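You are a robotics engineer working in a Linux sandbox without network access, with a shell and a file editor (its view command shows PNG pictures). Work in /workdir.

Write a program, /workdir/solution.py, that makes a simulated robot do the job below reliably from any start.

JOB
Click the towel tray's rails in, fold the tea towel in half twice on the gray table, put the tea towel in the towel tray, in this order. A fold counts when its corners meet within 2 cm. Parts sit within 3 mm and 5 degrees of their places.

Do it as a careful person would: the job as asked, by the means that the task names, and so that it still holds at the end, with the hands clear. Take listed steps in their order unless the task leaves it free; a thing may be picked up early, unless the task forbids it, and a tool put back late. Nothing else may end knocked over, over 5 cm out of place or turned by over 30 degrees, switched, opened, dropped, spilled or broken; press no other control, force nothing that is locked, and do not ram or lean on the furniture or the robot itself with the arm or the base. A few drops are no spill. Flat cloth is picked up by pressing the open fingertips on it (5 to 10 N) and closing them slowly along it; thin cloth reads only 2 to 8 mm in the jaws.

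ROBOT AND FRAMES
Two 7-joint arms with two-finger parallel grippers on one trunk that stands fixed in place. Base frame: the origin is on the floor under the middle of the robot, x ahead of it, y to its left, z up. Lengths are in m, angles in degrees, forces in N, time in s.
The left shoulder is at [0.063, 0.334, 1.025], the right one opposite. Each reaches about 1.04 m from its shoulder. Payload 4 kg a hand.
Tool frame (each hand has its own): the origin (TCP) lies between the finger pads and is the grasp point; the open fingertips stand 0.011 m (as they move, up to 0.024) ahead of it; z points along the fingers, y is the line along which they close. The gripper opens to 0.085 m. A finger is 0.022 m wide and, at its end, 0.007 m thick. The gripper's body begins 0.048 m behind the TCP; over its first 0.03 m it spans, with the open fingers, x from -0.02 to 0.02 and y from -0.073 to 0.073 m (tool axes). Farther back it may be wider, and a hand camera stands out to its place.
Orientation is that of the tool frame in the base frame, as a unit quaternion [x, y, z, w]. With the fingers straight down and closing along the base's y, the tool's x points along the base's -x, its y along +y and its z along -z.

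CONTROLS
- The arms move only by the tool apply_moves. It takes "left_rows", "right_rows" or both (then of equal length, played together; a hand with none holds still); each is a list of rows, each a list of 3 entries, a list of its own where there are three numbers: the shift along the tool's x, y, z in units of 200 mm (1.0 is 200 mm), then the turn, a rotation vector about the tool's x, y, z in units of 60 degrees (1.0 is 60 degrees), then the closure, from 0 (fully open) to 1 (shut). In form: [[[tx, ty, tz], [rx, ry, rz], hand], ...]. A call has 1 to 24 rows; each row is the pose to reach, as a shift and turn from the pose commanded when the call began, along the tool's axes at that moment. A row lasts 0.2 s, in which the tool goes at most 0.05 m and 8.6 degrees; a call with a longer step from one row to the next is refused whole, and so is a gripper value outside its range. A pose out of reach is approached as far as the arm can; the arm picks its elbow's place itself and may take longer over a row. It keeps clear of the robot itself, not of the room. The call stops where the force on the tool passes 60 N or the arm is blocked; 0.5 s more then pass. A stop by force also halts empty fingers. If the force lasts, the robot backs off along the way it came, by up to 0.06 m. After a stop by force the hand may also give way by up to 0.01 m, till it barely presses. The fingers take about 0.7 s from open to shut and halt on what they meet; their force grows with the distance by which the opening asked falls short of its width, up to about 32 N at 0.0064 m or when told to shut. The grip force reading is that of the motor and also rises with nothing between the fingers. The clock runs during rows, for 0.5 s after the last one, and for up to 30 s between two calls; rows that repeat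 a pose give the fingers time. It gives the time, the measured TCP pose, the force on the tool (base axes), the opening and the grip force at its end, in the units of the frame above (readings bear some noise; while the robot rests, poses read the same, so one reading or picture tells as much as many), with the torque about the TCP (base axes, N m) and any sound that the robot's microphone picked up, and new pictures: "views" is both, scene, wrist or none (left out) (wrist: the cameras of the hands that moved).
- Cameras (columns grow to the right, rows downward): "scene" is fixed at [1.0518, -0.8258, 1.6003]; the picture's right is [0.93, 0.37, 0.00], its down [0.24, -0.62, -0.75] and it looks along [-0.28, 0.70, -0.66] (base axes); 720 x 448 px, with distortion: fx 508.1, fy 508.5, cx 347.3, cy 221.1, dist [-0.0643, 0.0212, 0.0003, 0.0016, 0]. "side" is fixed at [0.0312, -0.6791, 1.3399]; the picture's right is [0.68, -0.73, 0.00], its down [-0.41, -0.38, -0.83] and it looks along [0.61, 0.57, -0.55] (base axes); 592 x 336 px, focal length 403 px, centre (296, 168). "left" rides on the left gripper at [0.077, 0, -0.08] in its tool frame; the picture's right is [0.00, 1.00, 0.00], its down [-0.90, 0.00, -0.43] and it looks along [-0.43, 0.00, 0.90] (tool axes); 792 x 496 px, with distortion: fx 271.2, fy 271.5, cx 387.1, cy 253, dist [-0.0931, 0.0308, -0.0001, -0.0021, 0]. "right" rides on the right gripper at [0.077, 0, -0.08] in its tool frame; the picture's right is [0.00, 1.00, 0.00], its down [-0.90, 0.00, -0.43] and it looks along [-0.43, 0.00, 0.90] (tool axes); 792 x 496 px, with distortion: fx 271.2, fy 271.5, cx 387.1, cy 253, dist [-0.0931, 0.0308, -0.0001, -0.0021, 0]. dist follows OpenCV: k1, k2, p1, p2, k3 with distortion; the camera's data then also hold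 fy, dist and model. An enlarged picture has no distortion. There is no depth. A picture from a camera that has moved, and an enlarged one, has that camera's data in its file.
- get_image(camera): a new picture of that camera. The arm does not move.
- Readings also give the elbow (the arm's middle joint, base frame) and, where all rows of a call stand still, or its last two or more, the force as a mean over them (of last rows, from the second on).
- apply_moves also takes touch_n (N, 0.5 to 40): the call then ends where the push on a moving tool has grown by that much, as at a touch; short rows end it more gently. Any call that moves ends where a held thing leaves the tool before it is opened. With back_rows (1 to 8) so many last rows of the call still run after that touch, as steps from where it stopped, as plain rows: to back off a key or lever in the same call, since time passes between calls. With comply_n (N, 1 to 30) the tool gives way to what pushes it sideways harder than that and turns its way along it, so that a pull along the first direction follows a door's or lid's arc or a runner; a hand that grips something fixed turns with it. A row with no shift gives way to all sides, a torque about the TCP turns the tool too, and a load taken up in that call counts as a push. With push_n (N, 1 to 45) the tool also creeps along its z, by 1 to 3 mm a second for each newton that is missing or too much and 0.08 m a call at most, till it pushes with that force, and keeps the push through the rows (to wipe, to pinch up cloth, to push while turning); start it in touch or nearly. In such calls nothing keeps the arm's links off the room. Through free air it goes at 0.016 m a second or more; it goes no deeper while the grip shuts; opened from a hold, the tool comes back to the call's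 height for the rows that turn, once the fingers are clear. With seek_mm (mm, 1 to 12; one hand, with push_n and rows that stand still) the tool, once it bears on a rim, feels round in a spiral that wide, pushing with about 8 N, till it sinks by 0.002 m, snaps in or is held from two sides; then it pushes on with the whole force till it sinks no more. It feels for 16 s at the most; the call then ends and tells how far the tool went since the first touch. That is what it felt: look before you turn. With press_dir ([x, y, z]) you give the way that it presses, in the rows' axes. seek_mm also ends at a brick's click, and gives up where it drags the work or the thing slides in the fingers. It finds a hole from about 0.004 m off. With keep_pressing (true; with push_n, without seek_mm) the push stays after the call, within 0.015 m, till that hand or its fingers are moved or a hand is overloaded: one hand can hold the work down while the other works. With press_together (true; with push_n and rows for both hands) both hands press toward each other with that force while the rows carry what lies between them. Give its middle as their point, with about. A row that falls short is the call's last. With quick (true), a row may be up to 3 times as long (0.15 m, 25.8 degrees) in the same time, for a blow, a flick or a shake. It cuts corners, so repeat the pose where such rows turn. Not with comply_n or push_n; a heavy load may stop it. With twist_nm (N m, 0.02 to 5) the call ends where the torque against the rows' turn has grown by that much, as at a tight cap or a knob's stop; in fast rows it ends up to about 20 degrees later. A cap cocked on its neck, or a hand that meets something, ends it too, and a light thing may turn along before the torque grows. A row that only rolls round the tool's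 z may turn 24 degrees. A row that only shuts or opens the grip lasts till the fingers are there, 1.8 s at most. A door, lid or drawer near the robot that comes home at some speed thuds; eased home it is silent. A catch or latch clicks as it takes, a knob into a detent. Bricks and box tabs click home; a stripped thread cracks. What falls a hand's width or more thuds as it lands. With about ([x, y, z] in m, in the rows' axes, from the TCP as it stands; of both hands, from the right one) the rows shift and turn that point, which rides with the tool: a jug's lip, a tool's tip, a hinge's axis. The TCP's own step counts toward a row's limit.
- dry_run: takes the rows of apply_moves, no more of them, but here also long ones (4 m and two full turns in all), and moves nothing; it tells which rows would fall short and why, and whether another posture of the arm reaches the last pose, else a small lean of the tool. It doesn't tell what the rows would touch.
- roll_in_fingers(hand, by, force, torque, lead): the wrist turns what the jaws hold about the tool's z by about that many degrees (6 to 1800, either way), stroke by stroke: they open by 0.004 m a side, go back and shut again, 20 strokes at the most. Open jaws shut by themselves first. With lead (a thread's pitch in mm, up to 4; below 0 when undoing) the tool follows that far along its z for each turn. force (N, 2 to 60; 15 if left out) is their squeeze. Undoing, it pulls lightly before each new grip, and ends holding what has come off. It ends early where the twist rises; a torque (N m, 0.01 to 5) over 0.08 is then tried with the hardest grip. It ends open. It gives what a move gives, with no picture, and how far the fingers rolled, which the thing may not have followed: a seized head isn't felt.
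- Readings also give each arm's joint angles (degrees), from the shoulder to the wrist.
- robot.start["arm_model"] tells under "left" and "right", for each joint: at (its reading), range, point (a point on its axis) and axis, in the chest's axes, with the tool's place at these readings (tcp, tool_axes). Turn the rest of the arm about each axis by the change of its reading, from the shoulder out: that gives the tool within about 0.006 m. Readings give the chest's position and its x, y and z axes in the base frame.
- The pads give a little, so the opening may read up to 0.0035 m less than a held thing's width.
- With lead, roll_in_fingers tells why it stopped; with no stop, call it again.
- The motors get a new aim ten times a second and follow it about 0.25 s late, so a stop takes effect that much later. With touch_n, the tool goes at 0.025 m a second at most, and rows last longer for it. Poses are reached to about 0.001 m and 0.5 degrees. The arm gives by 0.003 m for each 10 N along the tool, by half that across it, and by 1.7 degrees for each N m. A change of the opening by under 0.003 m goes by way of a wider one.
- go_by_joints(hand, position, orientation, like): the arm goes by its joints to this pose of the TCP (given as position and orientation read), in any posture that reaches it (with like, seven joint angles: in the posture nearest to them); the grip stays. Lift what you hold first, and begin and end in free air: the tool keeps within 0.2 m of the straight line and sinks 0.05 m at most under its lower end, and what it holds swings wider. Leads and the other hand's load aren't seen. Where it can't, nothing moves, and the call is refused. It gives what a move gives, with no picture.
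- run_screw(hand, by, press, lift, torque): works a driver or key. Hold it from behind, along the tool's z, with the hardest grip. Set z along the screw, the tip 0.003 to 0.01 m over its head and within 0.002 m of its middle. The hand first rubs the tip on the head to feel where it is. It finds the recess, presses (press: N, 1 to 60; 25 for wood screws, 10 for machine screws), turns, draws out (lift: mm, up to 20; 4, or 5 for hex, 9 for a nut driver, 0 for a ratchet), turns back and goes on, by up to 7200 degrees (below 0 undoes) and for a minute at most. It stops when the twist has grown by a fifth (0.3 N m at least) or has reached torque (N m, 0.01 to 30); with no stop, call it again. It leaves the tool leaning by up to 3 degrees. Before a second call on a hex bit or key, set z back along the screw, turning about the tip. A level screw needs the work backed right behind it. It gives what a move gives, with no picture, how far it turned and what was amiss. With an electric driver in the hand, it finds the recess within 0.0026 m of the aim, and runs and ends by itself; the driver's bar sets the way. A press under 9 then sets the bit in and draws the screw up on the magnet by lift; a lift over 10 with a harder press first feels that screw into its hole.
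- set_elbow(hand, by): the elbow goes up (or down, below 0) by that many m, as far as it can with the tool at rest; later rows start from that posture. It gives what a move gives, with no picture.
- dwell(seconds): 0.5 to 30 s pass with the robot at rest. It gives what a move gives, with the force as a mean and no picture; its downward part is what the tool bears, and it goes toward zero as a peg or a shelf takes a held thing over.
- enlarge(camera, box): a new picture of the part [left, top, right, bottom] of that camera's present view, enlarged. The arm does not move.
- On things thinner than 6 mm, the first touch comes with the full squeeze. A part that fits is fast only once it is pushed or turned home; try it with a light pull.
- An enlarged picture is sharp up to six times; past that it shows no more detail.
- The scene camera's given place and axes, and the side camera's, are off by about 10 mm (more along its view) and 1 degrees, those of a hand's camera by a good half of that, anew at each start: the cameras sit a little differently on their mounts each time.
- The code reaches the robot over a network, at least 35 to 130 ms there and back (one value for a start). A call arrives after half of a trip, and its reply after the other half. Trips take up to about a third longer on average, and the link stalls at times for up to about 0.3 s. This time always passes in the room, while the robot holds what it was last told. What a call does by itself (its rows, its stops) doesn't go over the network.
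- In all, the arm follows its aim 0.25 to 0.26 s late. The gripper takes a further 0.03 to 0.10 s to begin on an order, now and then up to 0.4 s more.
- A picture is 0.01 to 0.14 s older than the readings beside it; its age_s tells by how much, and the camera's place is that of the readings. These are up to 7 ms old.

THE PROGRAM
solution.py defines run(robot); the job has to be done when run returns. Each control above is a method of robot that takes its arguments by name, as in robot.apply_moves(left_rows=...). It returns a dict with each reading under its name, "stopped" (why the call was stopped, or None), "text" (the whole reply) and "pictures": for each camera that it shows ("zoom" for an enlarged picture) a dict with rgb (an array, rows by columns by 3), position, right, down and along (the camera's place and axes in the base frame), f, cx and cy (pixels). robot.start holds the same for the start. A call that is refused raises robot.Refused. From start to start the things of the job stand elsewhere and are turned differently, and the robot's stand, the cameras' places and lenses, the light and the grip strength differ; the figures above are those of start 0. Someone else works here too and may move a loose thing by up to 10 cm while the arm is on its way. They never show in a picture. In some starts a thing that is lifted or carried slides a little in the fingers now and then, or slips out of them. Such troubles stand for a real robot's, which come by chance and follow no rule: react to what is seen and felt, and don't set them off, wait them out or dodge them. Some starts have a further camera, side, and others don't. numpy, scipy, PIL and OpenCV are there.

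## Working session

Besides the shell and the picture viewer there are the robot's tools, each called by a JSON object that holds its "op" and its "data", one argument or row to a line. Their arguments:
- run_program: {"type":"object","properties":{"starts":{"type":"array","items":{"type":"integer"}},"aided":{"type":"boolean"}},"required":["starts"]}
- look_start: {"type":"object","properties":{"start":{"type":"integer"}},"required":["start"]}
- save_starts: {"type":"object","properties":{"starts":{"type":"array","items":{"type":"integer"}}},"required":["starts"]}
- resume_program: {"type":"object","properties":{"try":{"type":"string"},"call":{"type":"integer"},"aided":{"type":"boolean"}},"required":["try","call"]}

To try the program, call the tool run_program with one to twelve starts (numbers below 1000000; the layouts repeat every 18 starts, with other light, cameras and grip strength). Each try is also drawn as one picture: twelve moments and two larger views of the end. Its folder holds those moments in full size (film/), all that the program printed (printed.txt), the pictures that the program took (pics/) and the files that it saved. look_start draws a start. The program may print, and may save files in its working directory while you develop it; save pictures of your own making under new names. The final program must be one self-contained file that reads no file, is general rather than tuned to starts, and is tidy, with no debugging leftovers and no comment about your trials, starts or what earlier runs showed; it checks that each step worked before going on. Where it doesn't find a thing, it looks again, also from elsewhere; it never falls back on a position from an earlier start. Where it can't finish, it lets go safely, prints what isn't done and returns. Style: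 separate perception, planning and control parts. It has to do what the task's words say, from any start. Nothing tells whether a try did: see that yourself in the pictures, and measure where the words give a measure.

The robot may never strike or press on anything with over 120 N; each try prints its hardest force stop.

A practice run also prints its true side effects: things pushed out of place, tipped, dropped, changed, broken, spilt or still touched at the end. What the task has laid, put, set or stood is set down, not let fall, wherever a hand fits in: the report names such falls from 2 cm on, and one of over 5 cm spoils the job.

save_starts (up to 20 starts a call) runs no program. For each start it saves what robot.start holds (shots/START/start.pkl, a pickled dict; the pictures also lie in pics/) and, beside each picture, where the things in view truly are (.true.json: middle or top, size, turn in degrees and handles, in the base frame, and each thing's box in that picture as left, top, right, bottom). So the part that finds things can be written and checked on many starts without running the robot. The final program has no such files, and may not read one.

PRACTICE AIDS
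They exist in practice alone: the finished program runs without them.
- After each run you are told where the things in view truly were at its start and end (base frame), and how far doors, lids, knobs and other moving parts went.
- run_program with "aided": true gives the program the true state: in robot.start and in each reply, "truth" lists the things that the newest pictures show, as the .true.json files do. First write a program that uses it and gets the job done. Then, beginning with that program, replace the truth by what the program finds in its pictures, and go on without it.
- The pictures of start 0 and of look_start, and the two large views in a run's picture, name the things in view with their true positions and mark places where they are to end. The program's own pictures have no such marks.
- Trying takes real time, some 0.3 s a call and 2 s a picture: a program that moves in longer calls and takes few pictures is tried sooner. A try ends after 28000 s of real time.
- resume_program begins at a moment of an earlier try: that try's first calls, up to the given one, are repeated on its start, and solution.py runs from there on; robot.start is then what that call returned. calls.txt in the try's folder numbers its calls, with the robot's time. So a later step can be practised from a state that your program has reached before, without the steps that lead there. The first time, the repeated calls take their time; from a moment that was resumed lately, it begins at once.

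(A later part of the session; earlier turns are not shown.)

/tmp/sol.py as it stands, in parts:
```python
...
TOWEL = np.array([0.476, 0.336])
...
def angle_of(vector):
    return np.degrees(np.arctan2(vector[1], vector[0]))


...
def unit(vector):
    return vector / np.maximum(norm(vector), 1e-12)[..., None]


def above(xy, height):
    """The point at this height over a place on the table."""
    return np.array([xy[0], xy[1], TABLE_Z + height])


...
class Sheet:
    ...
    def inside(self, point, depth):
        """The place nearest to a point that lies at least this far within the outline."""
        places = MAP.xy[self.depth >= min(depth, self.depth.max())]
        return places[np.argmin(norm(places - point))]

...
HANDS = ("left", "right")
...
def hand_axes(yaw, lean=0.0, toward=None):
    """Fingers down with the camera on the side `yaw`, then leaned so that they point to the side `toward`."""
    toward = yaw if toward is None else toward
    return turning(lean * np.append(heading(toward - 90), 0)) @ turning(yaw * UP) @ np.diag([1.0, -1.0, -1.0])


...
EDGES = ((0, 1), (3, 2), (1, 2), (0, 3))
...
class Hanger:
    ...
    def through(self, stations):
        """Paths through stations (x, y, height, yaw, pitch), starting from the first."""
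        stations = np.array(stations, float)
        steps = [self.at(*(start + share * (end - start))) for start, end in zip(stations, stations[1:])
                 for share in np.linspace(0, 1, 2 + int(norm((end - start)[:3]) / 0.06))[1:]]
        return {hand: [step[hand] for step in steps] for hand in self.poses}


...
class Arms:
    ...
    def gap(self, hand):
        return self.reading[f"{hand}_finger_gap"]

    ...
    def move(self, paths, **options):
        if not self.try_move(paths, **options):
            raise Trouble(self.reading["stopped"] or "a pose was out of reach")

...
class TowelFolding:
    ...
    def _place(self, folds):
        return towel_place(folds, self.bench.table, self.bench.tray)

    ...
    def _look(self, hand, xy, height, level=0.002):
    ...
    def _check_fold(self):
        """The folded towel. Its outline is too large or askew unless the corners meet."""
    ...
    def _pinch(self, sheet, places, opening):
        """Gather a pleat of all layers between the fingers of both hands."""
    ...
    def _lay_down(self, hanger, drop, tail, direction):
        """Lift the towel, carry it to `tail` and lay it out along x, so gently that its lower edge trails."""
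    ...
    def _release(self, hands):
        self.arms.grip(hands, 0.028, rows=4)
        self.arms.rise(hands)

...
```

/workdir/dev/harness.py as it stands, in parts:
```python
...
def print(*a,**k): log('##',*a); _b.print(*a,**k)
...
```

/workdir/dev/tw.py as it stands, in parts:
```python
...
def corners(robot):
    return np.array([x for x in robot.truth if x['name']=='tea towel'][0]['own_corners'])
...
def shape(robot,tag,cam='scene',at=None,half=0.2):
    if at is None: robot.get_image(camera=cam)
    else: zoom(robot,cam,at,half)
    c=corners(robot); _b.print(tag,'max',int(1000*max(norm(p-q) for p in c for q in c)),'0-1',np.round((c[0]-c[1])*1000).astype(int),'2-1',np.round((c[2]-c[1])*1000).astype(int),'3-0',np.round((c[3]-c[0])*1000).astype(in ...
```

```bash
cd /workdir && cat dev/harness.py dev/tw.py dev/t_f2.py dev/t_all.py; cat mk mkt lg tws show; ls; ls runs 2>/dev/null | tail -20
```

```text
import time as _time, json as _json, builtins as _b
_LOG=open('log.txt','w',buffering=1); _T0=_time.time()
np.set_printoptions(precision=4,suppress=True,linewidth=200)
def log(*a): _b.print(*a,file=_LOG)
def print(*a,**k): log('##',*a); _b.print(*a,**k)
class Spy:
    def __init__(s,r): s._r=r; s.start=r.start; s.Refused=r.Refused; s.n=0; s.truth=r.start.get('truth'); s.npic=0
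    def __getattr__(s,name):
        def call(**kw):
            try: rep=getattr(s._r,name)(**kw)
            except s._r.Refused as e: s.n+=1; log(s.n,name,'REFUSED',e); raise
            s.n+=1
            if name in('get_image','enlarge'):
                import pickle
                p=dict(next(iter(rep['pictures'].values()))); p['cam']=kw['camera']; p['truth']=rep.get('truth')
                p['rgb']=cv2.imencode('.jpg',p['rgb'][:,:,::-1],[1,97,cv2.IMWRITE_JPEG_SAMPLING_FACTOR,cv2.IMWRITE_JPEG_SAMPLING_FACTOR_444])[1]
                p['mount']=_ARMS[0].mount_error.get(kw['camera'],np.zeros(6)) if _ARMS else np.zeros(6)
                if _ARMS and kw['camera'] in HANDS: p['gap']=_ARMS[0].gap(kw['camera']); q=_ARMS[0].pose(kw['camera']); p['tool']=(q.position,q.axes)
                pickle.dump(p,open(f"p{s.n:03d}_{kw['camera']}.pkl",'wb'))
                t=''
                if rep.get('truth'):
                    s.truth=rep['truth']
                    for x in s.truth:
                        if x['name']=='tea towel': t=f"towel {x['own_corners']} open {x['lies_open']} top {x['top_z']} "+str({k:v for k,v in x.items() if k not in ('name','centre','corners','own_corners','lies_open','top_z')} or '')
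                if t==getattr(s,'_t',None): t=''
                else: s._t=t
                log(s.n,name,kw['camera'],t)
            elif 'time' in rep:
                hs=[h for h in HANDS if h+'_rows' in kw or kw.get('hand')==h]
                o={k:v for k,v in kw.items() if not k.endswith('rows') and k not in('press_dir','position','orientation','like','hand')}
                ex=[l[:150] for l in rep['text'].split('\n') if not l.startswith(('left_','right_','chest','time','left joints','right joints','stops so'))]
                log(s.n,f"t={rep['time']:.0f}/{_time.time()-_T0:.0f}",o or '',' | '.join(f"{h[0].upper()} {rep[h+'_position']} F{rep[h+'_force']} g{rep[h+'_finger_gap']} J{[int(j) for j in rep[h+'_joint angles']]}".replace(', ',',') for h in hs),ex or '')
            return rep
        if name.startswith('_'): raise AttributeError(name)
        return call
_ARMS=[]
_ai=Arms.__init__
def _ai2(s,r): _ai(s,r); _ARMS[:]=[s]
Arms.__init__=_ai2
_bs=Bench.survey
def _bs2(s):
    _bs(s); import pickle
    pickle.dump((s.arms.mount_error,(s.table.front,s.table.left),(s.tray.xy,s.tray.yaw)),open('state.pkl','wb'))
    f=lambda r:f"({r.xy[0]:.3f},{r.xy[1]:.3f},{r.yaw:.0f},{r.length})"
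    log('SURVEY',s.table,'tray',s.tray.xy,round(s.tray.yaw,1),s.filled_seats,'stand',*map(f,s.rails),'stray',*map(f,s.strays))
Bench.survey=_bs2
def setup(robot,state):
    import pickle
    robot=Spy(robot); a=Arms(robot); b=Bench(a)
    m,t,tr=pickle.loads(bytes.fromhex(state))
    a.mount_error=m; b.table=Table(*t); b.tray=tray_at(*tr)
    return robot,a,b
def corners(robot):
    return np.array([x for x in robot.truth if x['name']=='tea towel'][0]['own_corners'])
def tip_len(opening): return 0.024-0.013*(opening/FULL_OPENING)**2.3
def tip_pose(xy,h,axes,opening=0.0):
    low=-np.clip(axes[2,0]*8,-1,1)*0.011
    return Pose(above(xy,h)-axes@[low,0,tip_len(opening)],axes)
def lean_axes(hand,xys,yaw=None,h=0.06,least=0):
    out=angle_of(np.mean(xys,axis=0)-SHOULDER[hand][:2]); yaw=out if yaw is None else yaw
    for lean in range(least,56,2):
        ax=hand_axes(yaw,lean)
        if all(within_reach(hand,tip_pose(xy,z,ax),0.005) for xy in xys for z in (0,h)): break
    return ax
def top(b,y=0.08,x=0.64,h=0.36):
    b.travel({'right':parking_pose('right'),'left':viewing_pose('left',np.array([x,y]),h)},opening=FULL_OPENING,rest=3)
    return b.arms.look('left')
def push(a,tracks,n):
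    h=next(iter(tracks))
    return a.play(tracks,push_n=n,press_dir=(-UP@a.aim[h].axes).tolist())
def drag2(b,moves,n=4,step=0.012,opening=0.0):
    a=b.arms; yaw={h:angle_of(np.mean(m,axis=0)-SHOULDER[h][:2]) for h,m in moves.items()}
    for lean in range(0,56,2):
        ax={h:hand_axes(yaw[h],lean) for h in moves}
        if all(within_reach(h,tip_pose(xy,z,ax[h]),0.005) for h,m in moves.items() for xy in m for z in (0,0.06)): break
    log('lean',lean)
    b.travel({h:tip_pose(m[0],0.05,ax[h]) for h,m in moves.items()},opening=opening)
    a.move({h:[tip_pose(m[0],0.008,ax[h])] for h,m in moves.items()},step=0.012)
    cnt=int(min(19,max(norm(m[1]-m[0]) for m in moves.values())/step+1))
    push(a,{h:[(a.aim[h].moved(np.append(m[1]-m[0],0)*s),opening) for s in [0]*5+list(np.arange(1,cnt+1)/cnt)] for h,m in moves.items()},n)
    a.move({h:[a.aim[h].raised(0.04)] for h in moves})
def hold(b,h,xy,n=8,least=0):
    a=b.arms; ax=lean_axes(h,[xy],least=least)
    b.travel({h:tip_pose(xy,0.05,ax)},opening=0.0)
    a.move({h:[tip_pose(xy,0.008,ax)]},step=0.012)
    a.press(h,n,rows=6,keep_pressing=True)
def rise(a,*hs,d=0.05): a.move({h:[a.aim[h].raised(d)] for h in hs},step=0.02)
def ins(c,i,d=0.018): return c[i]+d*unit(c.mean(0)-c[i])
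def zoom(robot,cam,xyz,half=0.12):
    v=View(robot.start['pictures'][cam]) if cam in robot.start.get('pictures',{}) and cam not in HANDS else None
    if v is None:
        if cam not in _CAMS: _CAMS[cam]=View(next(iter(robot._r.get_image(camera=cam)['pictures'].values()))); robot.n+=1
        v=_CAMS[cam]
    p,_=v.project(np.array(xyz,float)); r=v.matrix[0,0]*half/norm(np.array(xyz)-v.origin); H,W=v.hue.shape
    robot.enlarge(camera=cam,box=[int(max(0,p[0]-r)),int(max(0,p[1]-r*.7)),int(min(W,p[0]+r)),int(min(H,p[1]+r*.7))])
_CAMS={}
def pinch(b,spec,n=6,rows=8):
    # spec: hand -> (xy, axes, opening)
    a=b.arms
    for h,(xy,ax,op) in spec.items(): a.opening[h]=op
    b.travel({h:tip_pose(xy,0.05,ax,op) for h,(xy,ax,op) in spec.items()})
    a.move({h:[tip_pose(xy,0.01,ax,op)] for h,(xy,ax,op) in spec.items()},step=0.012,rest=1)
    for h,(xy,ax,op) in spec.items():
        push(a,{h:[(a.aim[h],w) for w in [op]*6+list(np.linspace(op,0,rows+1)[1:])+[0,0]]},n)
def arc(p,q,ax0,ax1,peak,end=0.008,n=12):
    out=[]
    for s in np.linspace(0,1,n+1)[1:]:
        t=(1-np.cos(np.pi*s))/2*0.5+0.5*s
        ax=Pose(np.zeros(3),ax0).toward(Pose(np.zeros(3),ax1),t).axes
        out.append(tip_pose(p+(q-p)*t,peak*np.sin(np.pi*s)+end*s,ax))
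    return out
def pinch(b,spec,n=6,rows=8):
    # spec: hand -> (xy, axes, opening, final xy)
    a=b.arms
    for h,(xy,ax,op,e) in spec.items(): a.opening[h]=op
    b.travel({h:tip_pose(xy,0.05,ax,op) for h,(xy,ax,op,e) in spec.items()})
    a.move({h:[tip_pose(xy,0.012,ax,op)] for h,(xy,ax,op,e) in spec.items()},step=0.012,rest=1)
    for h,(xy,ax,op,e) in spec.items():
        push(a,{h:[(a.aim[h].moved(np.append(e-xy,0)*(1-w/op)),w) for w in [op]*6+list(np.linspace(op,0,rows+1)[1:])+[0,0]]},n)
def tent(p,q,y0,y1,l0,l1,end=0.006,n=12,bulge=0.15,slack=0.0):
    out=[]; R=norm(q-p)/2
    for s in np.linspace(0,1,n+1)[1:]:
        z=(R-slack)*((1-bulge)*(1-abs(2*s-1))+bulge*np.sqrt(1-(2*s-1)**2))
        t=np.clip((s-0.1)/0.8,0,1)
        out.append(tip_pose(p+(q-p)*s,z+end*s,hand_axes(y0+(y1-y0)*t,l0+(l1-l0)*t)))
    return out
def release(a,outs,op=0.03,wipe=0.04):
    a.play({h:[(a.aim[h].moved(np.append(u,0)*w/2),w) for w in np.linspace(0,op,6)[1:]]+[(a.aim[h].moved(np.append(u,0)*(op/2+w)),op) for w in np.linspace(0,wipe,7)] for h,u in outs.items()})
    rise(a,*outs)
def lay_(P,axs,L,u,run=0.05,end=0.006,n=10):
    # P: hand->xy of the hang point; bottom edge touches, then hands go along u
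    out={}
    for h in P:
        pts=[(0,L+0.012),(run*0.5,L-0.008),(run,L-0.025)]+[(run+(L-0.025-end)*s,(L-0.025)*(1-s)+end*s) for s in np.linspace(0,1,n+1)[1:]]
        out[h]=[tip_pose(P[h]+u*d,z,axs[h]) for d,z in pts]
    return out
def push(a,tracks,n):
    return a.play(tracks,push_n=n,press_dir=unit(sum(-UP@a.aim[h].axes for h in tracks)).tolist())
def pinch2(b,P,ax,op,n=6,rows=8):
    a=b.arms
    b.travel({h:tip_pose(P[h],0.05,ax[h],op) for h in P},opening=op)
    a.move({h:[tip_pose(P[h],0.01,ax[h],op)] for h in P},step=0.012,rest=1)
    push(a,{h:[(a.aim[h],w) for w in [op]*6+list(np.linspace(op,0,rows+1)[1:])+[0,0]] for h in P},n)
class Bar:
    """two hands as one rigid thing: frame at mid tips, yaw = direction from right to left hand"""
    def __init__(s,a,hands=HANDS,yaw=None):
        tips={h:a.aim[h].point([0,0,TIP]) for h in hands}; s.mid=np.mean(list(tips.values()),axis=0); s.mid[2]=TABLE_Z+0.003
        s.yaw=angle_of(tips['left']-tips['right']) if yaw is None else yaw; s.p=dict((h,a.aim[h]) for h in hands)
    def at(s,xy,z,yaw,roll=0):
        R=turning(roll*np.append(heading(yaw),0))@turning((yaw-s.yaw)*UP)
        return {h:Pose(above(xy,z)+R@(p.position-s.mid),R@p.axes) for h,p in s.p.items()}
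    def path(s,keys):
        ps=[s.at(k[:2],*k[2:]) for k in keys]
        return {h:[p[h] for p in ps] for h in s.p}
def dense(keys,n=4):
    keys=np.array(keys,float); return [a+(b-a)*s for a,b in zip(keys,keys[1:]) for s in np.linspace(0,1,n+1)[1:]]
def edge_axes(h,roll,lam):
    s=1 if h=='left' else -1
    return turning(np.array([0,-roll,0.]))@hand_axes(-90*s,lam)
def edge_pose(h,p,roll,lam):
    ax=edge_axes(h,roll,lam); return Pose(np.array(p)-ax@[0,0,0.013],ax)
def bar_path(keys,half,lam):
    return {h:[edge_pose(h,[k[0],k[1]+s*half,TABLE_Z+k[2]],k[3],lam) for k in keys] for h,s in (('left',1),('right',-1))}
def pinch1(t,h,xy,ax,op=0.045):
    a=t.arms
    t._come_down({h:(xy,ax)},op)
    a.press_along({h:[(a.aim[h],w) for w in [op]*5+list(np.linspace(op,0,10))+[0,0]]},6)
def shape(robot,tag,cam='scene',at=None,half=0.2):
    if at is None: robot.get_image(camera=cam)
    else: zoom(robot,cam,at,half)
    c=corners(robot); _b.print(tag,'max',int(1000*max(norm(p-q) for p in c for q in c)),'0-1',np.round((c[0]-c[1])*1000).astype(int),'2-1',np.round((c[2]-c[1])*1000).astype(int),'3-0',np.round((c[3]-c[0])*1000).astype(int),'gaps',[_ARMS[0].gap(h) for h in HANDS])
def fold2(robot,inset=0.025,lean=38,op=0.06,bias=(0,0),far_in=0.014,pitch=0,then=None):
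    robot,arms,bench=setup(robot,STATE); t=TowelFolding(bench); t.folds=1
    sheet=t._check_fold()
    near, far = (sheet.inside(sheet.corners[list(pair)].mean(axis=0), 0.002) for pair in EDGES[:2])
    near=near+[0,bias[0]]; far=far+[0,bias[1]]
    line = unit(far - near)
    hanger = t._pinch(sheet, {"left": (far - far_in * line, hand_axes(angle_of(line))),"right": (near + inset * line, hand_axes(angle_of(line), lean))}, op)
    _b.print('pinch gaps',[arms.gap(h) for h in HANDS])
    drop=TOWEL[0]/2-0.015; x,y=t._place(2)+[0.165,0]; hang=(x, y, drop + 0.015, 90, 0); t.folds=2
    arms.move(hanger.through([(*hanger.middle[:2], 0.002, hanger.yaw, 0),(*hanger.middle[:2], drop + 0.025, hanger.yaw, 0), hang]), step=0.022, rest=3)
    shape(robot,'hang',at=above((x,y),0.13))
    arms.move(hanger.through([hang, (x - 0.075, y, drop - 0.022, 90, 0),(x - drop - 0.05, y, 0.008, 90, pitch)]), step=0.015)
    t._release(HANDS)
    shape(robot,'laid',at=above(t._place(2),0.0),half=0.15)
    if then: then(robot,t)
_run=run
def run(robot): _run(Spy(robot))
#!/bin/bash
# mk < test code : sources + logging harness + test code
cd /workdir; cat src/*.py dev/harness.py - > solution.py; python -c "import solution"
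#!/bin/bash
# mkt RUNDIR < test code : towel test with the state of that run
cd /workdir; (cat dev/tw.py; python -c "print('STATE=%r'%open('runs/$1/state.pkl','rb').read().hex())"; cat) | ./mk
#!/bin/bash
sed 's/ J\[[^]]*\]//g; s/, /,/g' /workdir/runs/$1/log.txt | cut -c1-${3:-210} | grep "${2:-.}"
#!/usr/bin/env python
import sys,re,ast,numpy as np
for r in sys.argv[1:]:
    L=open(f'/workdir/runs/{r}/log.txt').read().split('\n'); c=None; out=[]; n=0; pulls=[]; last=''
    for l in L:
        m=re.search(r'towel (\[\[.*\]\]) open (\S+)',l)
        if m: c=np.array(ast.literal_eval(m[1])); op=m[2]
        if 'get_image' in l: k=l.split()[0]
        if l.startswith('pull'): pulls.append(re.sub(r'[^0-9]','',l[4:])+('s' if 'sweep' in l else '')+('!' if 'False' in l else ''))
        if l.startswith('match'): out.append('m%.2f'%float(l.split()[-1]))
        if l.startswith('## Towel'): out.append('\n  '+l)
        if l.startswith('sheet'):
            f=int(l.split()[1]); sp=re.search(r'\]\] (\[.*)',l)[1]
            if c is None: t=''
            elif f==0: t='open '+op
            elif f==1: D=np.linalg.norm(c[:,None]-c,axis=2)+np.eye(4); t='gap %d'%(1000*D.min(1).max())
            else: t='gap %d '%(1000*np.linalg.norm(c[:,None]-c,axis=2).max())+str(np.round((c-c[1])[:,:2]*1000).astype(int).tolist()).replace(' ','')
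            s=f'\n  p{k} f{f} {sp} {t}'
            if f==0: last=s
            else:
                if last: out.append('\n  '+' '.join(pulls)+last); last=''; pulls=[]
                out.append(s)
    print(r,*out,' '.join(pulls),last)
#!/usr/bin/env python
# sh RUN [cols width] [numbers...] : ortho montage of top views
import sys; sys.path.insert(0,'/workdir/dev')
from lib import *
fs=sorted(glob.glob(f'/workdir/runs/{sys.argv[1]}/p*.pkl'))
if len(sys.argv)>4: fs=[f for f in fs if str(int(f.split('/p')[-1].split('_')[0])) in sys.argv[4:]]
ims=[]
for f in fs:
    v=view(f); ims.append(ortho(v) if v.p['cam'] in HANDS and v.axes[2,2]<-0.9 and v.origin[2]>0.95 and v.p['f']<400 and v.origin[1]>-0.2 else v.p['rgb'][:,:,::-1].copy())
mo.mont(ims,int(sys.argv[2]),int(sys.argv[3]),'/workdir/v/m.png',[f.split('/')[-1][:-4] for f in fs])
dev
lg
log.txt
mk
mkt
mont.py
pics
runs
shots
show
solution.py
src
start0
tws
v
026_start6
027_start6
028_start6
029_start6
030_start6
031_start6
032_start6
033_start6
034_start6
035_start6
036_start3
037_start3
038_start1
038_start15
038_start2
038_start4
038_start7
038_start8
039_start7
040_start7
```

```bash
cd /workdir && ./lg 040_start7 . 230 | tail -30; ./show 040_start7 3 520
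```

```text
1 t=656/2  L [0.5729,0.0803,0.984] F[0.8,-0.2,0.7] g0.0853 | R [0.5805,-0.4196,1.0405] F[1.0,1.3,0.0] g0.0852 ['hardest press of base,trunk or arm so far: 60 N']
2 get_image left towel [[0.548,0.322,0.743],[0.547,-0.154,0.741],[0.552,-0.16,0.741],[0.551,0.314,0.741]] open 0.5 top 0.753 
sheet 1 [[0.544,0.324],[0.543,-0.161],[0.715,-0.156],[0.719,0.319]] [0.485 0.476 0.172 0.175 0.51  0.512] rag 0.009
3 t=660/7  L [0.6939,0.0822,0.8202] F[-0.5,-0.3,-0.4] g0.06 | R [0.5659,0.0819,0.823] F[0.8,0.1,-0.3] g0.0605 ['hardest press of base,trunk or arm so far: 60 N']
4 t=662/9  L [0.6938,0.0822,0.764] F[-0.2,-0.3,-0.1] g0.06 | R [0.5664,0.0809,0.768] F[0.8,-0.5,0.7] g0.0605 ['hardest press of base,trunk or arm so far: 60 N']
5 get_image left 
match 1136 0.9216549295774648
6 get_image right 
match 5792 0.9383632596685083
7 t=672/47 {'push_n': 6} L [0.6932,0.0811,0.7661] F[-0.5,0.7,6.9] g0.0083 | R [0.5691,0.0833,0.7683] F[0.7,1.3,6.6] g0.008 ['hardest press of base,trunk or arm so far: 60 N']
8 t=678/74  L [0.7916,0.1643,1.0002] F[-1.1,-0.5,-0.3] g0.0081 | R [0.7318,0.0591,1.0006] F[0.0,0.3,1.2] g0.003 ['hardest press of base,trunk or arm so far: 60 N']
9 t=680/83  L [0.822,0.1809,0.9967] F[-0.5,-0.1,-0.7] g0.0081 | R [0.8177,0.0571,0.995] F[-0.8,1.3,-0.1] g0.003 ['hardest press of base,trunk or arm so far: 60 N']
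11 enlarge scene towel [[0.832,0.037,0.759],[0.862,0.031,0.774],[0.851,0.045,0.759],[0.836,0.045,0.762]] open 0.06 top 0.996 
12 t=686/106  L [0.5783,0.1811,0.7899] F[-0.7,-0.4,0.1] g0.0075 | R [0.575,0.0575,0.7892] F[0.0,-0.3,0.5] g0.003 ['hardest press of base,trunk or arm so far: 60 N']
13 t=687/109  L [0.5581,0.1811,0.7715] F[0.6,-0.3,1.6] g0.0083 | R [0.5582,0.0589,0.7782] F[1.8,-0.8,8.2] g0.003 ['hardest press of base,trunk or arm so far: 60 N']
14 t=689/115  L [0.5578,0.1815,0.7707] F[0.3,0.8,-0.2] g0.0281 | R [0.5582,0.0586,0.7791] F[-0.1,0.0,0.2] g0.0285 ['hardest press of base,trunk or arm so far: 60 N']
15 t=690/118  L [0.5585,0.1816,0.8204] F[-0.2,0.5,0.0] g0.0281 | R [0.5548,0.0578,0.8208] F[0.5,0.4,-0.3] g0.0285 ['hardest press of base,trunk or arm so far: 60 N']
16 enlarge scene towel [[0.749,0.029,0.741],[0.767,0.033,0.745],[0.772,0.036,0.743],[0.756,0.037,0.742]] open 0.26 top 0.767 
```

View /workdir/v/m.png

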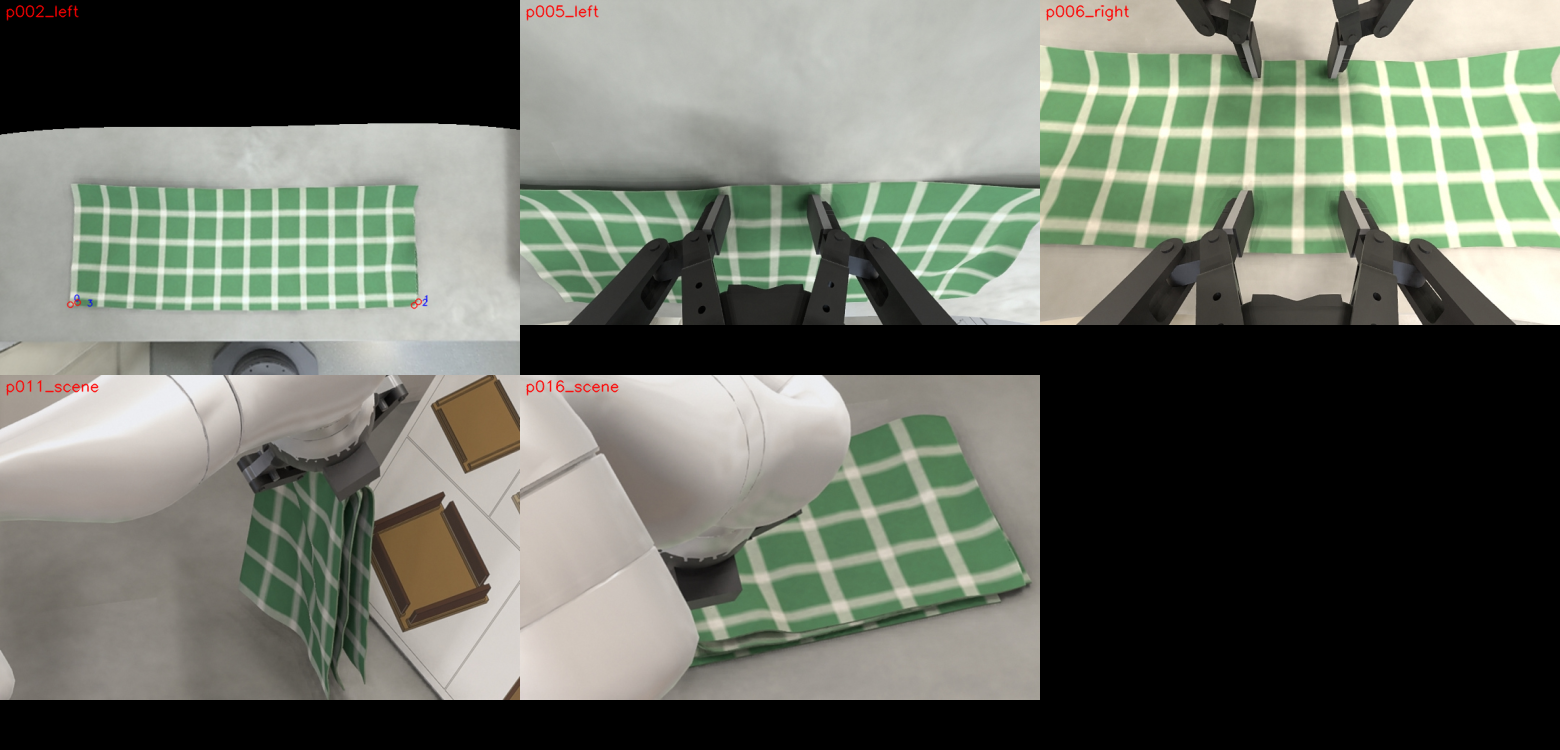

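```bash
cd /workdir && (cat dev/t_f2.py; echo "def run(robot): fold2(robot,bias=(-0.008,-0.008),op=0.08)") | ./mkt 038_start7
```

```text
(no output)
```

{"op": "resume_program", "data": {
  "try": "038_start7",
  "call": 323,
  "aided": true
}}

```text
start 7: the program ran to its end; ended at 691 s after 16 calls; force stops 0; side effects: none; picture: runs/041_start7/film.png
truly, at the start (base frame, m): long rail middle [0.692, 0.395, 0.757], turned -78.0 degrees; long rail middle [0.662, 0.258, 0.757], turned -89.0 degrees; short rail middle [0.65, 0.322, 0.757], turned -174.0 degrees; short rail middle [0.76, -0.23, 0.757], turned 174.0 degrees; tea towel middle [0.745, 0.052, 0.76], its own corners [[0.643, 0.146, 0.741], [0.667, -0.015, 0.741], [0.865, -0.029, 0.741], [0.807, 0.194, 0.741]], 25% lying open; gray table top [0.845, -0.075, 0.74], turned -90.0 degrees; towel tray top [0.71, -0.45, 0.749], turned -90.0 degrees; door lever middle [0.339, 0.522, 1.021], turned to -0.0 degrees (shut 0.0, open 40.0); towel tray middle [0.71, -0.45, 0.747], turned -90.0 degrees
truly, at the end (base frame, m): long rail middle [0.709, -0.323, 0.766], turned -90.0 degrees; long rail middle [0.709, -0.573, 0.766], turned -90.0 degrees; short rail middle [0.859, -0.447, 0.766], turned -90.0 degrees; short rail middle [0.559, -0.448, 0.766], turned 90.0 degrees; tea towel middle [0.639, 0.139, 0.75], its own corners [[0.735, 0.038, 0.741], [0.754, 0.068, 0.741], [0.781, 0.146, 0.744], [0.779, 0.148, 0.741]], 28% lying open; gray table top [0.845, -0.075, 0.74], turned -90.0 degrees; towel tray top [0.709, -0.448, 0.749], turned -90.0 degrees
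truly, parts that move: door lever turns from 0 (shut) to 40 (open) degrees: -0 at the start, -0 to -0 on the way, -0 at the end
pinch gaps [0.0054, 0.0113]
hang max 87 0-1 [-30  -4 -17] 2-1 [  1  75 -37] 3-0 [ 27  78 -20] gaps [0.0045, 0.0113]
laid max 118 0-1 [-19 -30   0] 2-1 [27 78  3] 3-0 [ 44 110   0] gaps [0.0275, 0.028]
```

```bash
cd /workdir && ./lg 041_start7 . 150 | tail -16; ./show 041_start7 2 700 11 16
```

```text
sheet 1 [[0.544,0.324],[0.543,-0.161],[0.715,-0.156],[0.719,0.319]] [0.485 0.476 0.172 0.175 0.51  0.512] rag 0.009
3 t=660/7  L [0.6935,0.074,0.8144] F[-0.6,-0.3,-0.4] g0.08 | R [0.5691,0.0738,0.8186] F[0.8,0.2,-0.2] g0.0805 ['hardest press of base,trunk or arm so 
4 t=662/10  L [0.6939,0.0741,0.7591] F[-0.2,-0.3,0.1] g0.08 | R [0.5695,0.0729,0.7633] F[-0.4,0.0,0.2] g0.0805 ['hardest press of base,trunk or arm so
5 get_image left 
match 1271 0.933910306845004
6 get_image right 
match 6022 0.9319163068747924
7 t=668/36 {'push_n': 6} L [0.6952,0.0728,0.7661] F[-0.5,-0.1,5.4] g0.0054 | R [0.57,0.0742,0.768] F[0.7,1.1,5.1] g0.0113 ['hardest press of base,trun
8 t=674/64  L [0.7907,0.164,1.0003] F[-0.4,-0.8,-1.2] g0.0051 | R [0.7345,0.0591,1.0007] F[0.0,0.9,0.6] g0.0113 ['hardest press of base,trunk or arm s
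9 t=676/73  L [0.8208,0.1834,0.9964] F[-0.2,-0.2,0.4] g0.0045 | R [0.8203,0.0609,0.9953] F[1.3,0.4,-1.2] g0.0113 ['hardest press of base,trunk or arm 
11 enlarge scene towel [[0.806,0.045,0.761],[0.836,0.049,0.778],[0.837,0.124,0.741],[0.833,0.123,0.741]] open 0.08 top 1.001 
12 t=682/99  L [0.5766,0.1816,0.7887] F[0.2,0.9,-0.3] g0.0043 | R [0.5763,0.0599,0.7895] F[0.8,-0.6,-0.7] g0.0113 ['hardest press of base,trunk or arm
13 t=683/103  L [0.5572,0.1822,0.7704] F[-0.5,-1.1,2.6] g0.0043 | R [0.5563,0.0597,0.7708] F[0.3,-0.1,0.3] g0.0113 ['hardest press of base,trunk or ar
14 t=689/119  L [0.5573,0.1827,0.7691] F[-0.1,0.6,0.6] g0.0275 | R [0.5564,0.0601,0.7708] F[-0.4,0.7,-0.5] g0.028 ['hardest press of base,trunk or arm
15 t=691/122  L [0.5567,0.1826,0.8194] F[-0.1,0.2,0.6] g0.0275 | R [0.5569,0.0595,0.8212] F[-0.1,-0.3,0.7] g0.028 ['hardest press of base,trunk or arm
16 enlarge scene towel [[0.735,0.038,0.741],[0.754,0.068,0.741],[0.781,0.146,0.744],[0.779,0.148,0.741]] open 0.28 top 0.771 
```

View /workdir/v/m.png

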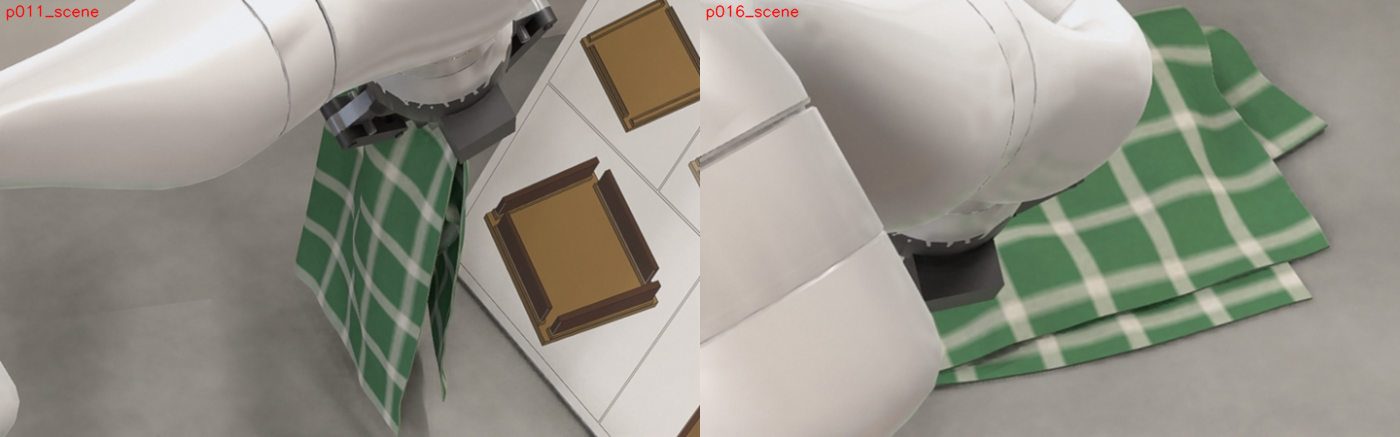

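```bash
cd /workdir && for r in 038_start2 038_start7 038_start8 038_start15 032_start6; do echo $r; ./lg $r "push_n': 6" 400 | sed 's/\[.hardest.*//' ; ./lg $r . 400 | grep -A2 "push_n': 6" | tail -2 | grep -o "g0[.0-9]*" | tr '\n' ' '; echo; done
cat > dev/t_f2b.py <<'E'
def fold1(t,direction=-1,x=0.255):
    sheet=t._look("left", t._place(0) + [0.01, 0], 0.43)
    left, right = (sheet.corners[[0, 3]].mean(axis=0), sheet.corners[[1, 2]].mean(axis=0))
    line = unit(left - right)
    hanger = t._pinch(sheet, {"left": (left - 0.014 * line, hand_axes(angle_of(-line))),"right": (right + 0.014 * line, hand_axes(angle_of(line)))}, 0.045)
    t._lay_down(hanger, TOWEL[1] / 2 - 0.013, (t.bench.table.front+x,t._place(1)[1]), direction)
def fold2(robot,t,inset=0.005,lean=36,op=0.06,bias=(0,0),far_in=0.014,pitch=0):
    arms=t.arms; t.folds=1
    sheet=t._check_fold()
    near, far = (sheet.inside(sheet.corners[list(pair)].mean(axis=0), 0.002) for pair in EDGES[:2])
    near=near+[0,bias[0]]; far=far+[0,bias[1]]
    line = unit(far - near)
    hanger = t._pinch(sheet, {"left": (far - far_in * line, hand_axes(angle_of(line))),"right": (near + inset * line, hand_axes(angle_of(line), lean))}, op)
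    _b.print('pinch gaps',[arms.gap(h) for h in HANDS])
    robot.enlarge(camera='left',box=[267,200,507,400])
    drop=TOWEL[0]/2-0.015; x,y=t._place(2)+[0.165,0]; hang=(x, y, drop + 0.015, 90, 0); t.folds=2
    arms.move(hanger.through([(*hanger.middle[:2], 0.002, hanger.yaw, 0),(*hanger.middle[:2], drop + 0.025, hanger.yaw, 0), hang]), step=0.022, rest=3)
    robot.enlarge(camera='left',box=[267,200,507,400])
    shape(robot,'hang',at=above((x,y),0.13))
    arms.move(hanger.through([hang, (x - 0.075, y, drop - 0.022, 90, 0),(x - drop - 0.05, y, 0.008, 90, pitch)]), step=0.015)
    t._release(HANDS)
    shape(robot,'laid',at=above(t._place(2),0.0),half=0.15)
    t._look("left", t._place(2) + [0.02, 0], 0.33)
E
(cat dev/t_f2b.py; echo "def run(robot):
    robot,arms,bench=setup(robot,STATE); t=TowelFolding(bench)
    fold1(t); fold2(robot,t,bias=(-0.006,-0.006))") | ./mkt 038_start7
```

```text
038_start2
384 t=755/733 {'push_n': 6} L [0.6995,0.2549,0.7653] F[-0.6,-0.5,6.8] g0.0027 | R [0.7019,-0.1952,0.7659] F[0.6,-0.8,6.3] g0.0029 
396 t=790/808 {'push_n': 6} L [0.696,0.0796,0.766] F[-1.9,-0.5,5.6] g0.0035 | R [0.5465,0.081,0.7679] F[0.5,-0.2,6.4] g0.0063 
g0.0035 g0.0034 g0.0035 g0.0034 
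038_start7
316 t=635/703 {'push_n': 6} L [0.7014,0.2498,0.7657] F[0.5,-0.9,4.3] g0.0029 | R [0.7034,-0.1971,0.7657] F[0.1,0.6,7.1] g0.0021 
328 t=665/789 {'push_n': 6} L [0.6929,0.0807,0.7663] F[-2.0,1.3,7.6] g0.0061 | R [0.5485,0.0815,0.7682] F[-0.2,1.0,7.3] g0.0032 
g0.0061 g0.0029 g0.0056 g0.0029 
038_start8
347 t=677/675 {'push_n': 6} L [0.6998,0.2558,0.7655] F[-0.8,-0.1,5.7] g0.0023 | R [0.6995,-0.1979,0.7657] F[0.5,0.1,4.8] g0.0025 
359 t=717/766 {'push_n': 6} L [0.6973,0.0797,0.766] F[-1.9,1.4,6.3] g0.0043 | R [0.5478,0.083,0.7678] F[-0.4,-0.3,4.7] g0.0078 
g0.0043 g0.0036 g0.0043 g0.0036 
038_start15
491 t=915/852 {'push_n': 6} L [0.7025,0.2647,0.7656] F[1.6,-0.4,6.8] g0.004 | R [0.6993,-0.1903,0.7658] F[-0.5,0.1,7.0] g0.0044 
503 t=950/935 {'push_n': 6} L [0.6924,0.08,0.7666] F[-1.7,1.1,6.2] g0.0034 | R [0.5483,0.0823,0.7683] F[2.4,-0.4,6.9] g0.004 
g0.0034 g0.004 g0.0034 g0.004 
032_start6
32 t=636/179 {'push_n': 6} L [0.7028,0.3014,0.7656] F[0.6,-0.3,6.6] g0.0023 | R [0.7011,-0.1472,0.7657] F[0.2,-0.8,6.1] g0.0021 
44 t=673/296 {'push_n': 6} L [0.6943,0.0809,0.766] F[-1.2,-0.2,6.6] g0.0038 | R [0.549,0.0797,0.7683] F[-0.5,0.2,7.1] g0.0087 
g0.0038 g0.0082 g0.0038 g0.0082 
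```

{"op": "resume_program", "data": {
  "try": "038_start7",
  "call": 311,
  "aided": true
}}

```text
start 7: the program ran to its end; ended at 695 s after 31 calls; force stops 0; side effects: none; picture: runs/042_start7/film.png
truly, at the start (base frame, m): long rail middle [0.692, 0.395, 0.757], turned -78.0 degrees; long rail middle [0.662, 0.258, 0.757], turned -89.0 degrees; short rail middle [0.65, 0.322, 0.757], turned -174.0 degrees; short rail middle [0.76, -0.23, 0.757], turned 174.0 degrees; tea towel middle [0.745, 0.052, 0.76], its own corners [[0.643, 0.146, 0.741], [0.667, -0.015, 0.741], [0.865, -0.029, 0.741], [0.807, 0.194, 0.741]], 25% lying open; gray table top [0.845, -0.075, 0.74], turned -90.0 degrees; towel tray top [0.71, -0.45, 0.749], turned -90.0 degrees; door lever middle [0.339, 0.522, 1.021], turned to -0.0 degrees (shut 0.0, open 40.0); towel tray middle [0.71, -0.45, 0.747], turned -90.0 degrees
truly, at the end (base frame, m): long rail middle [0.709, -0.323, 0.766], turned -90.0 degrees; long rail middle [0.709, -0.573, 0.766], turned -90.0 degrees; short rail middle [0.859, -0.447, 0.766], turned -90.0 degrees; short rail middle [0.559, -0.448, 0.766], turned 90.0 degrees; tea towel middle [0.658, 0.105, 0.746], its own corners [[0.741, 0.044, 0.741], [0.781, 0.073, 0.741], [0.757, 0.209, 0.743], [0.756, 0.221, 0.741]], 31% lying open; gray table top [0.845, -0.075, 0.74], turned -90.0 degrees; towel tray top [0.709, -0.448, 0.749], turned -90.0 degrees; towel tray middle [0.709, -0.448, 0.747], turned -90.0 degrees; towel tray leaflet middle [1.03, 0.039, 0.873], turned -83.0 degrees
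truly, parts that move: door lever turns from 0 (shut) to 40 (open) degrees: -0 at the start, -0 to -0 on the way, -0 at the end
pinch gaps [0.011, 0.0038]
hang max 182 0-1 [-23 -47  -6] 2-1 [ 25 126  26] 3-0 [ 50 168  13] gaps [0.0032, 0.0038]
laid max 177 0-1 [-40 -29   0] 2-1 [-24 136   2] 3-0 [ 15 177   0] gaps [0.0275, 0.0285]
```

```bash
cd /workdir && ./lg 042_start7 "towel\|sheet" 150; ls runs/042_start7/*.pkl; ./show 042_start7 3 560 14 17 20 23 25 31
```

```text
2 get_image left towel [[0.535,0.269,0.741],[0.537,-0.205,0.741],[0.871,-0.211,0.741],[0.871,0.257,0.741]] open 1.0 top 0.75 
sheet 0 [[0.532,0.27],[0.532,-0.209],[0.874,-0.212],[0.871,0.259]] [0.479 0.471 0.342 0.339 0.591 0.577] rag 0.008
13 get_image left towel [[0.695,0.323,0.741],[0.681,-0.138,0.741],[0.695,-0.159,0.741],[0.7,0.314,0.742]] open 0.51 top 0.756 
sheet 1 [[0.531,0.321],[0.526,-0.157],[0.697,-0.162],[0.699,0.322]] [0.478 0.484 0.17  0.168 0.51  0.51 ] rag 0.010
19 enlarge left towel [[0.701,0.298,0.741],[0.681,-0.116,0.741],[0.694,-0.137,0.741],[0.705,0.288,0.742]] open 0.46 top 0.762 
22 enlarge left towel [[0.782,0.038,0.741],[0.805,0.085,0.747],[0.838,0.211,0.773],[0.835,0.205,0.754]] open 0.09 top 0.993 
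24 enlarge scene towel [[0.782,0.038,0.741],[0.805,0.085,0.747],[0.83,0.211,0.773],[0.832,0.206,0.754]] open 0.09 top 0.993 
29 enlarge scene towel [[0.741,0.044,0.741],[0.781,0.073,0.741],[0.757,0.209,0.743],[0.756,0.221,0.741]] open 0.31 top 0.776 
sheet 2 [[0.526,0.217],[0.527,0.063],[0.772,-0.014],[0.759,0.211]] [0.154 0.225 0.257 0.232 0.337 0.275] rag 0.023
runs/042_start7/p002_left.pkl
runs/042_start7/p005_left.pkl
runs/042_start7/p006_right.pkl
runs/042_start7/p013_left.pkl
runs/042_start7/p016_left.pkl
runs/042_start7/p017_right.pkl
runs/042_start7/p019_left.pkl
runs/042_start7/p022_left.pkl
runs/042_start7/p024_scene.pkl
runs/042_start7/p029_scene.pkl
runs/042_start7/p031_left.pkl
```

View /workdir/v/m.png

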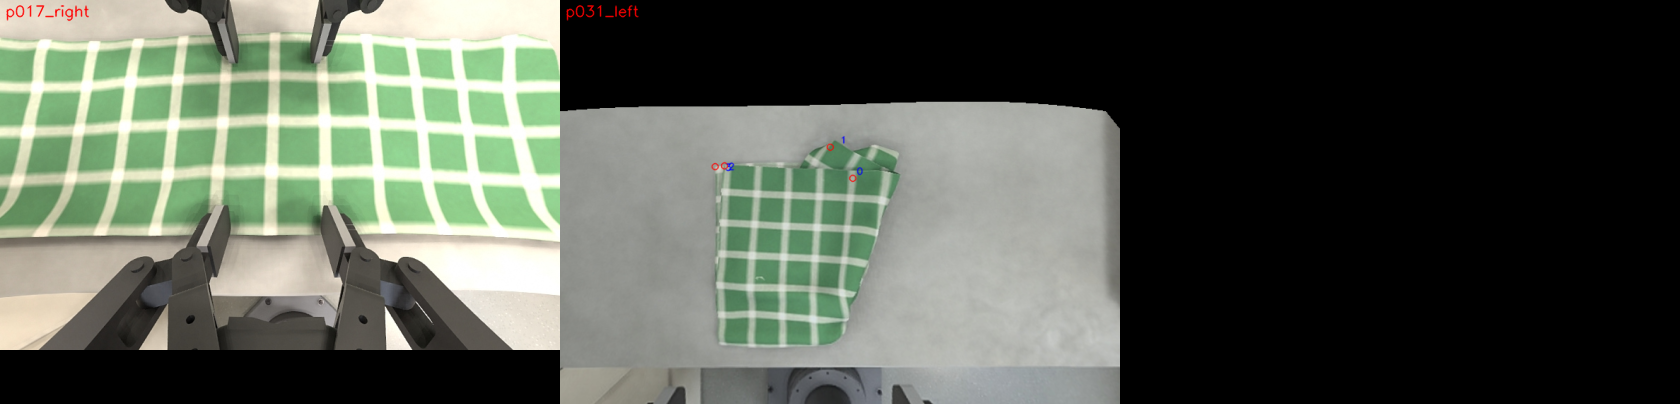

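```bash
cd /workdir && ./show 042_start7 3 600 19 22 24
```

```text
(no output)
```

View /workdir/v/m.png

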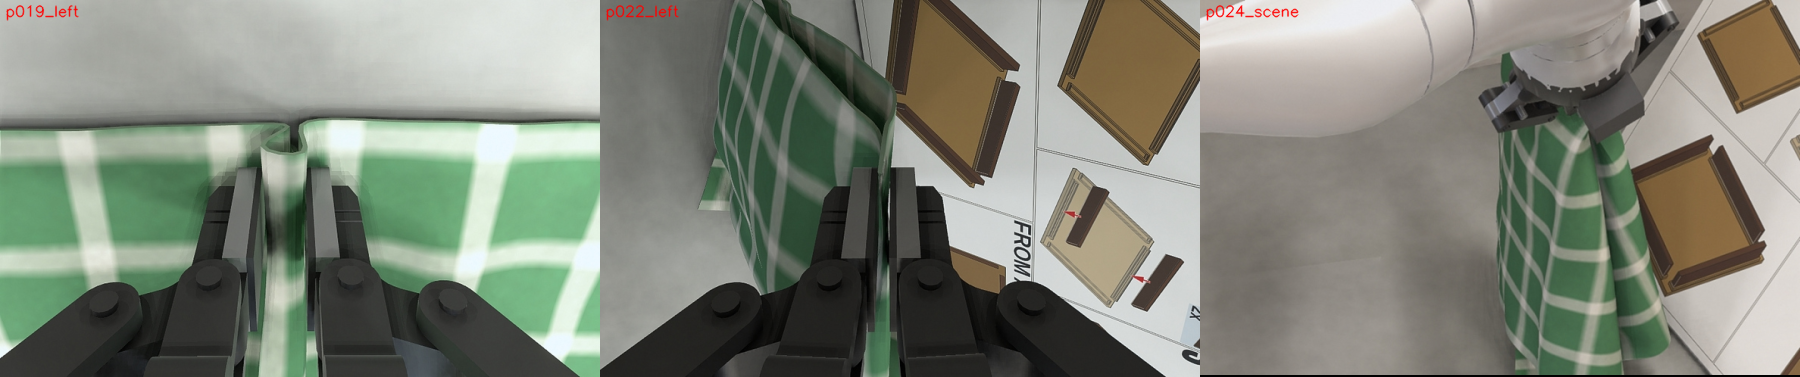

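```bash
cd /workdir && for r in 038_start2 038_start7 038_start8 038_start15; do echo $r; ./lg $r . 100 | sed 's/\[.hardest.*//' | tail -22 | grep -A4 "touch_n" ; done; ls runs/038_start7/pics | tail -5; nproc
```

```text
038_start2
419 t=848/921 {'touch_n': 5} R [0.4672,0.0233,0.7514] F[0.5,-0.4,-0.4] g0.0503 
420 t=850/927  R [0.4677,0.0241,0.7564] F[-1.0,-0.1,9.4] g0.0032 
421 t=856/950  R [0.7389,-0.0515,1.0319] F[0.7,0.1,-0.8] g0.0032 
422 t=861/966  R [0.8911,-0.4749,1.0419] F[-1.4,0.0,-0.4] g0.0032 
423 t=863/971  R [0.8907,-0.4731,0.9919] F[-0.2,-0.6,-0.1] g0.0032 
038_start7
351 t=724/891 {'touch_n': 5} R [0.4664,0.0255,0.7528] F[0.8,0.6,-0.1] g0.0503 
352 t=736/937  R [0.4664,0.0259,0.7538] F[0.1,-0.1,2.4] g0.0049 
353 t=742/969  R [0.7366,-0.0452,1.0328] F[0.3,-0.7,-1.3] g0.0037 
354 t=747/991  R [0.8892,-0.4634,1.0464] F[0.7,-0.4,0.2] g0.0037 
355 t=748/997  R [0.8904,-0.4633,0.9975] F[-0.2,-0.5,-0.7] g0.0037 
038_start8
382 t=776/864 {'touch_n': 5} R [0.4664,0.0228,0.7507] F[-0.4,-0.6,0.2] g0.0502 
383 t=783/879  R [0.4666,0.0232,0.7542] F[-0.3,-0.3,5.5] g0.0047 
384 t=789/901  R [0.7364,-0.0485,1.0339] F[-0.2,-0.7,-0.4] g0.0032 
385 t=795/918  R [0.8883,-0.4669,1.0481] F[0.0,-0.2,-0.7] g0.0032 
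386 t=796/923  R [0.8885,-0.466,0.9975] F[-0.4,0.3,-0.3] g0.0032 
038_start15
526 t=1010/1042 {'touch_n': 5} R [0.4665,0.0224,0.7525] F[-0.2,0.1,1.0] g0.0503 
527 t=1014/1054  R [0.4669,0.0231,0.7558] F[1.0,0.5,5.6] g0.0043 
528 t=1019/1074  R [0.749,-0.067,1.0371] F[1.0,0.0,-0.2] g0.0034 
529 t=1024/1089  R [0.8917,-0.4184,0.9944] F[-0.2,0.4,-0.1] g0.0034 
530 t=1030/1109  R [0.6236,-0.4205,0.794] F[0.1,0.0,0.3] g0.0034 
392_right.png
394_right.json
394_right.png
411_right.json
411_right.png
2
```

```bash
cd /workdir && (cat dev/t_f2b.py; echo "def run(robot):
    robot,arms,bench=setup(robot,STATE); t=TowelFolding(bench); f=bench.table.front
    fold1(t,1,-0.082)
    sheet=t._look('left',np.array([f+0.09,0.08]),0.33)
    for cam in ('side',):
        try: zoom(robot,cam,above((f,0.0),0),0.2)
        except Exception as e: _b.print(e)
    y=sheet.middle[1]
    bench.park('left')
    bench.travel({'right':Pose(above((f-0.03,y-0.33),0.04),hand_axes(90,55))},rest=2); robot.enlarge(camera='right',box=[247,90,527,280])
    bench.travel({'right':Pose(above((f,y),0.12),hand_axes(0,30))},rest=2)
    for yaw,pitch in ((0,62),(0,75),(0,85),(20,85),(35,90)):
        p=Pose(above((f-0.04,y),0.0),hand_axes(yaw,pitch))
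        _b.print(yaw,pitch,robot.dry_run(right_rows=[arms._row('right',arms.aim['right'].toward(p,s),0.05) for s in np.linspace(0.1,1,10)])['text'][:300])
") | ./mkt 038_start7
```

```text
(no output)
```

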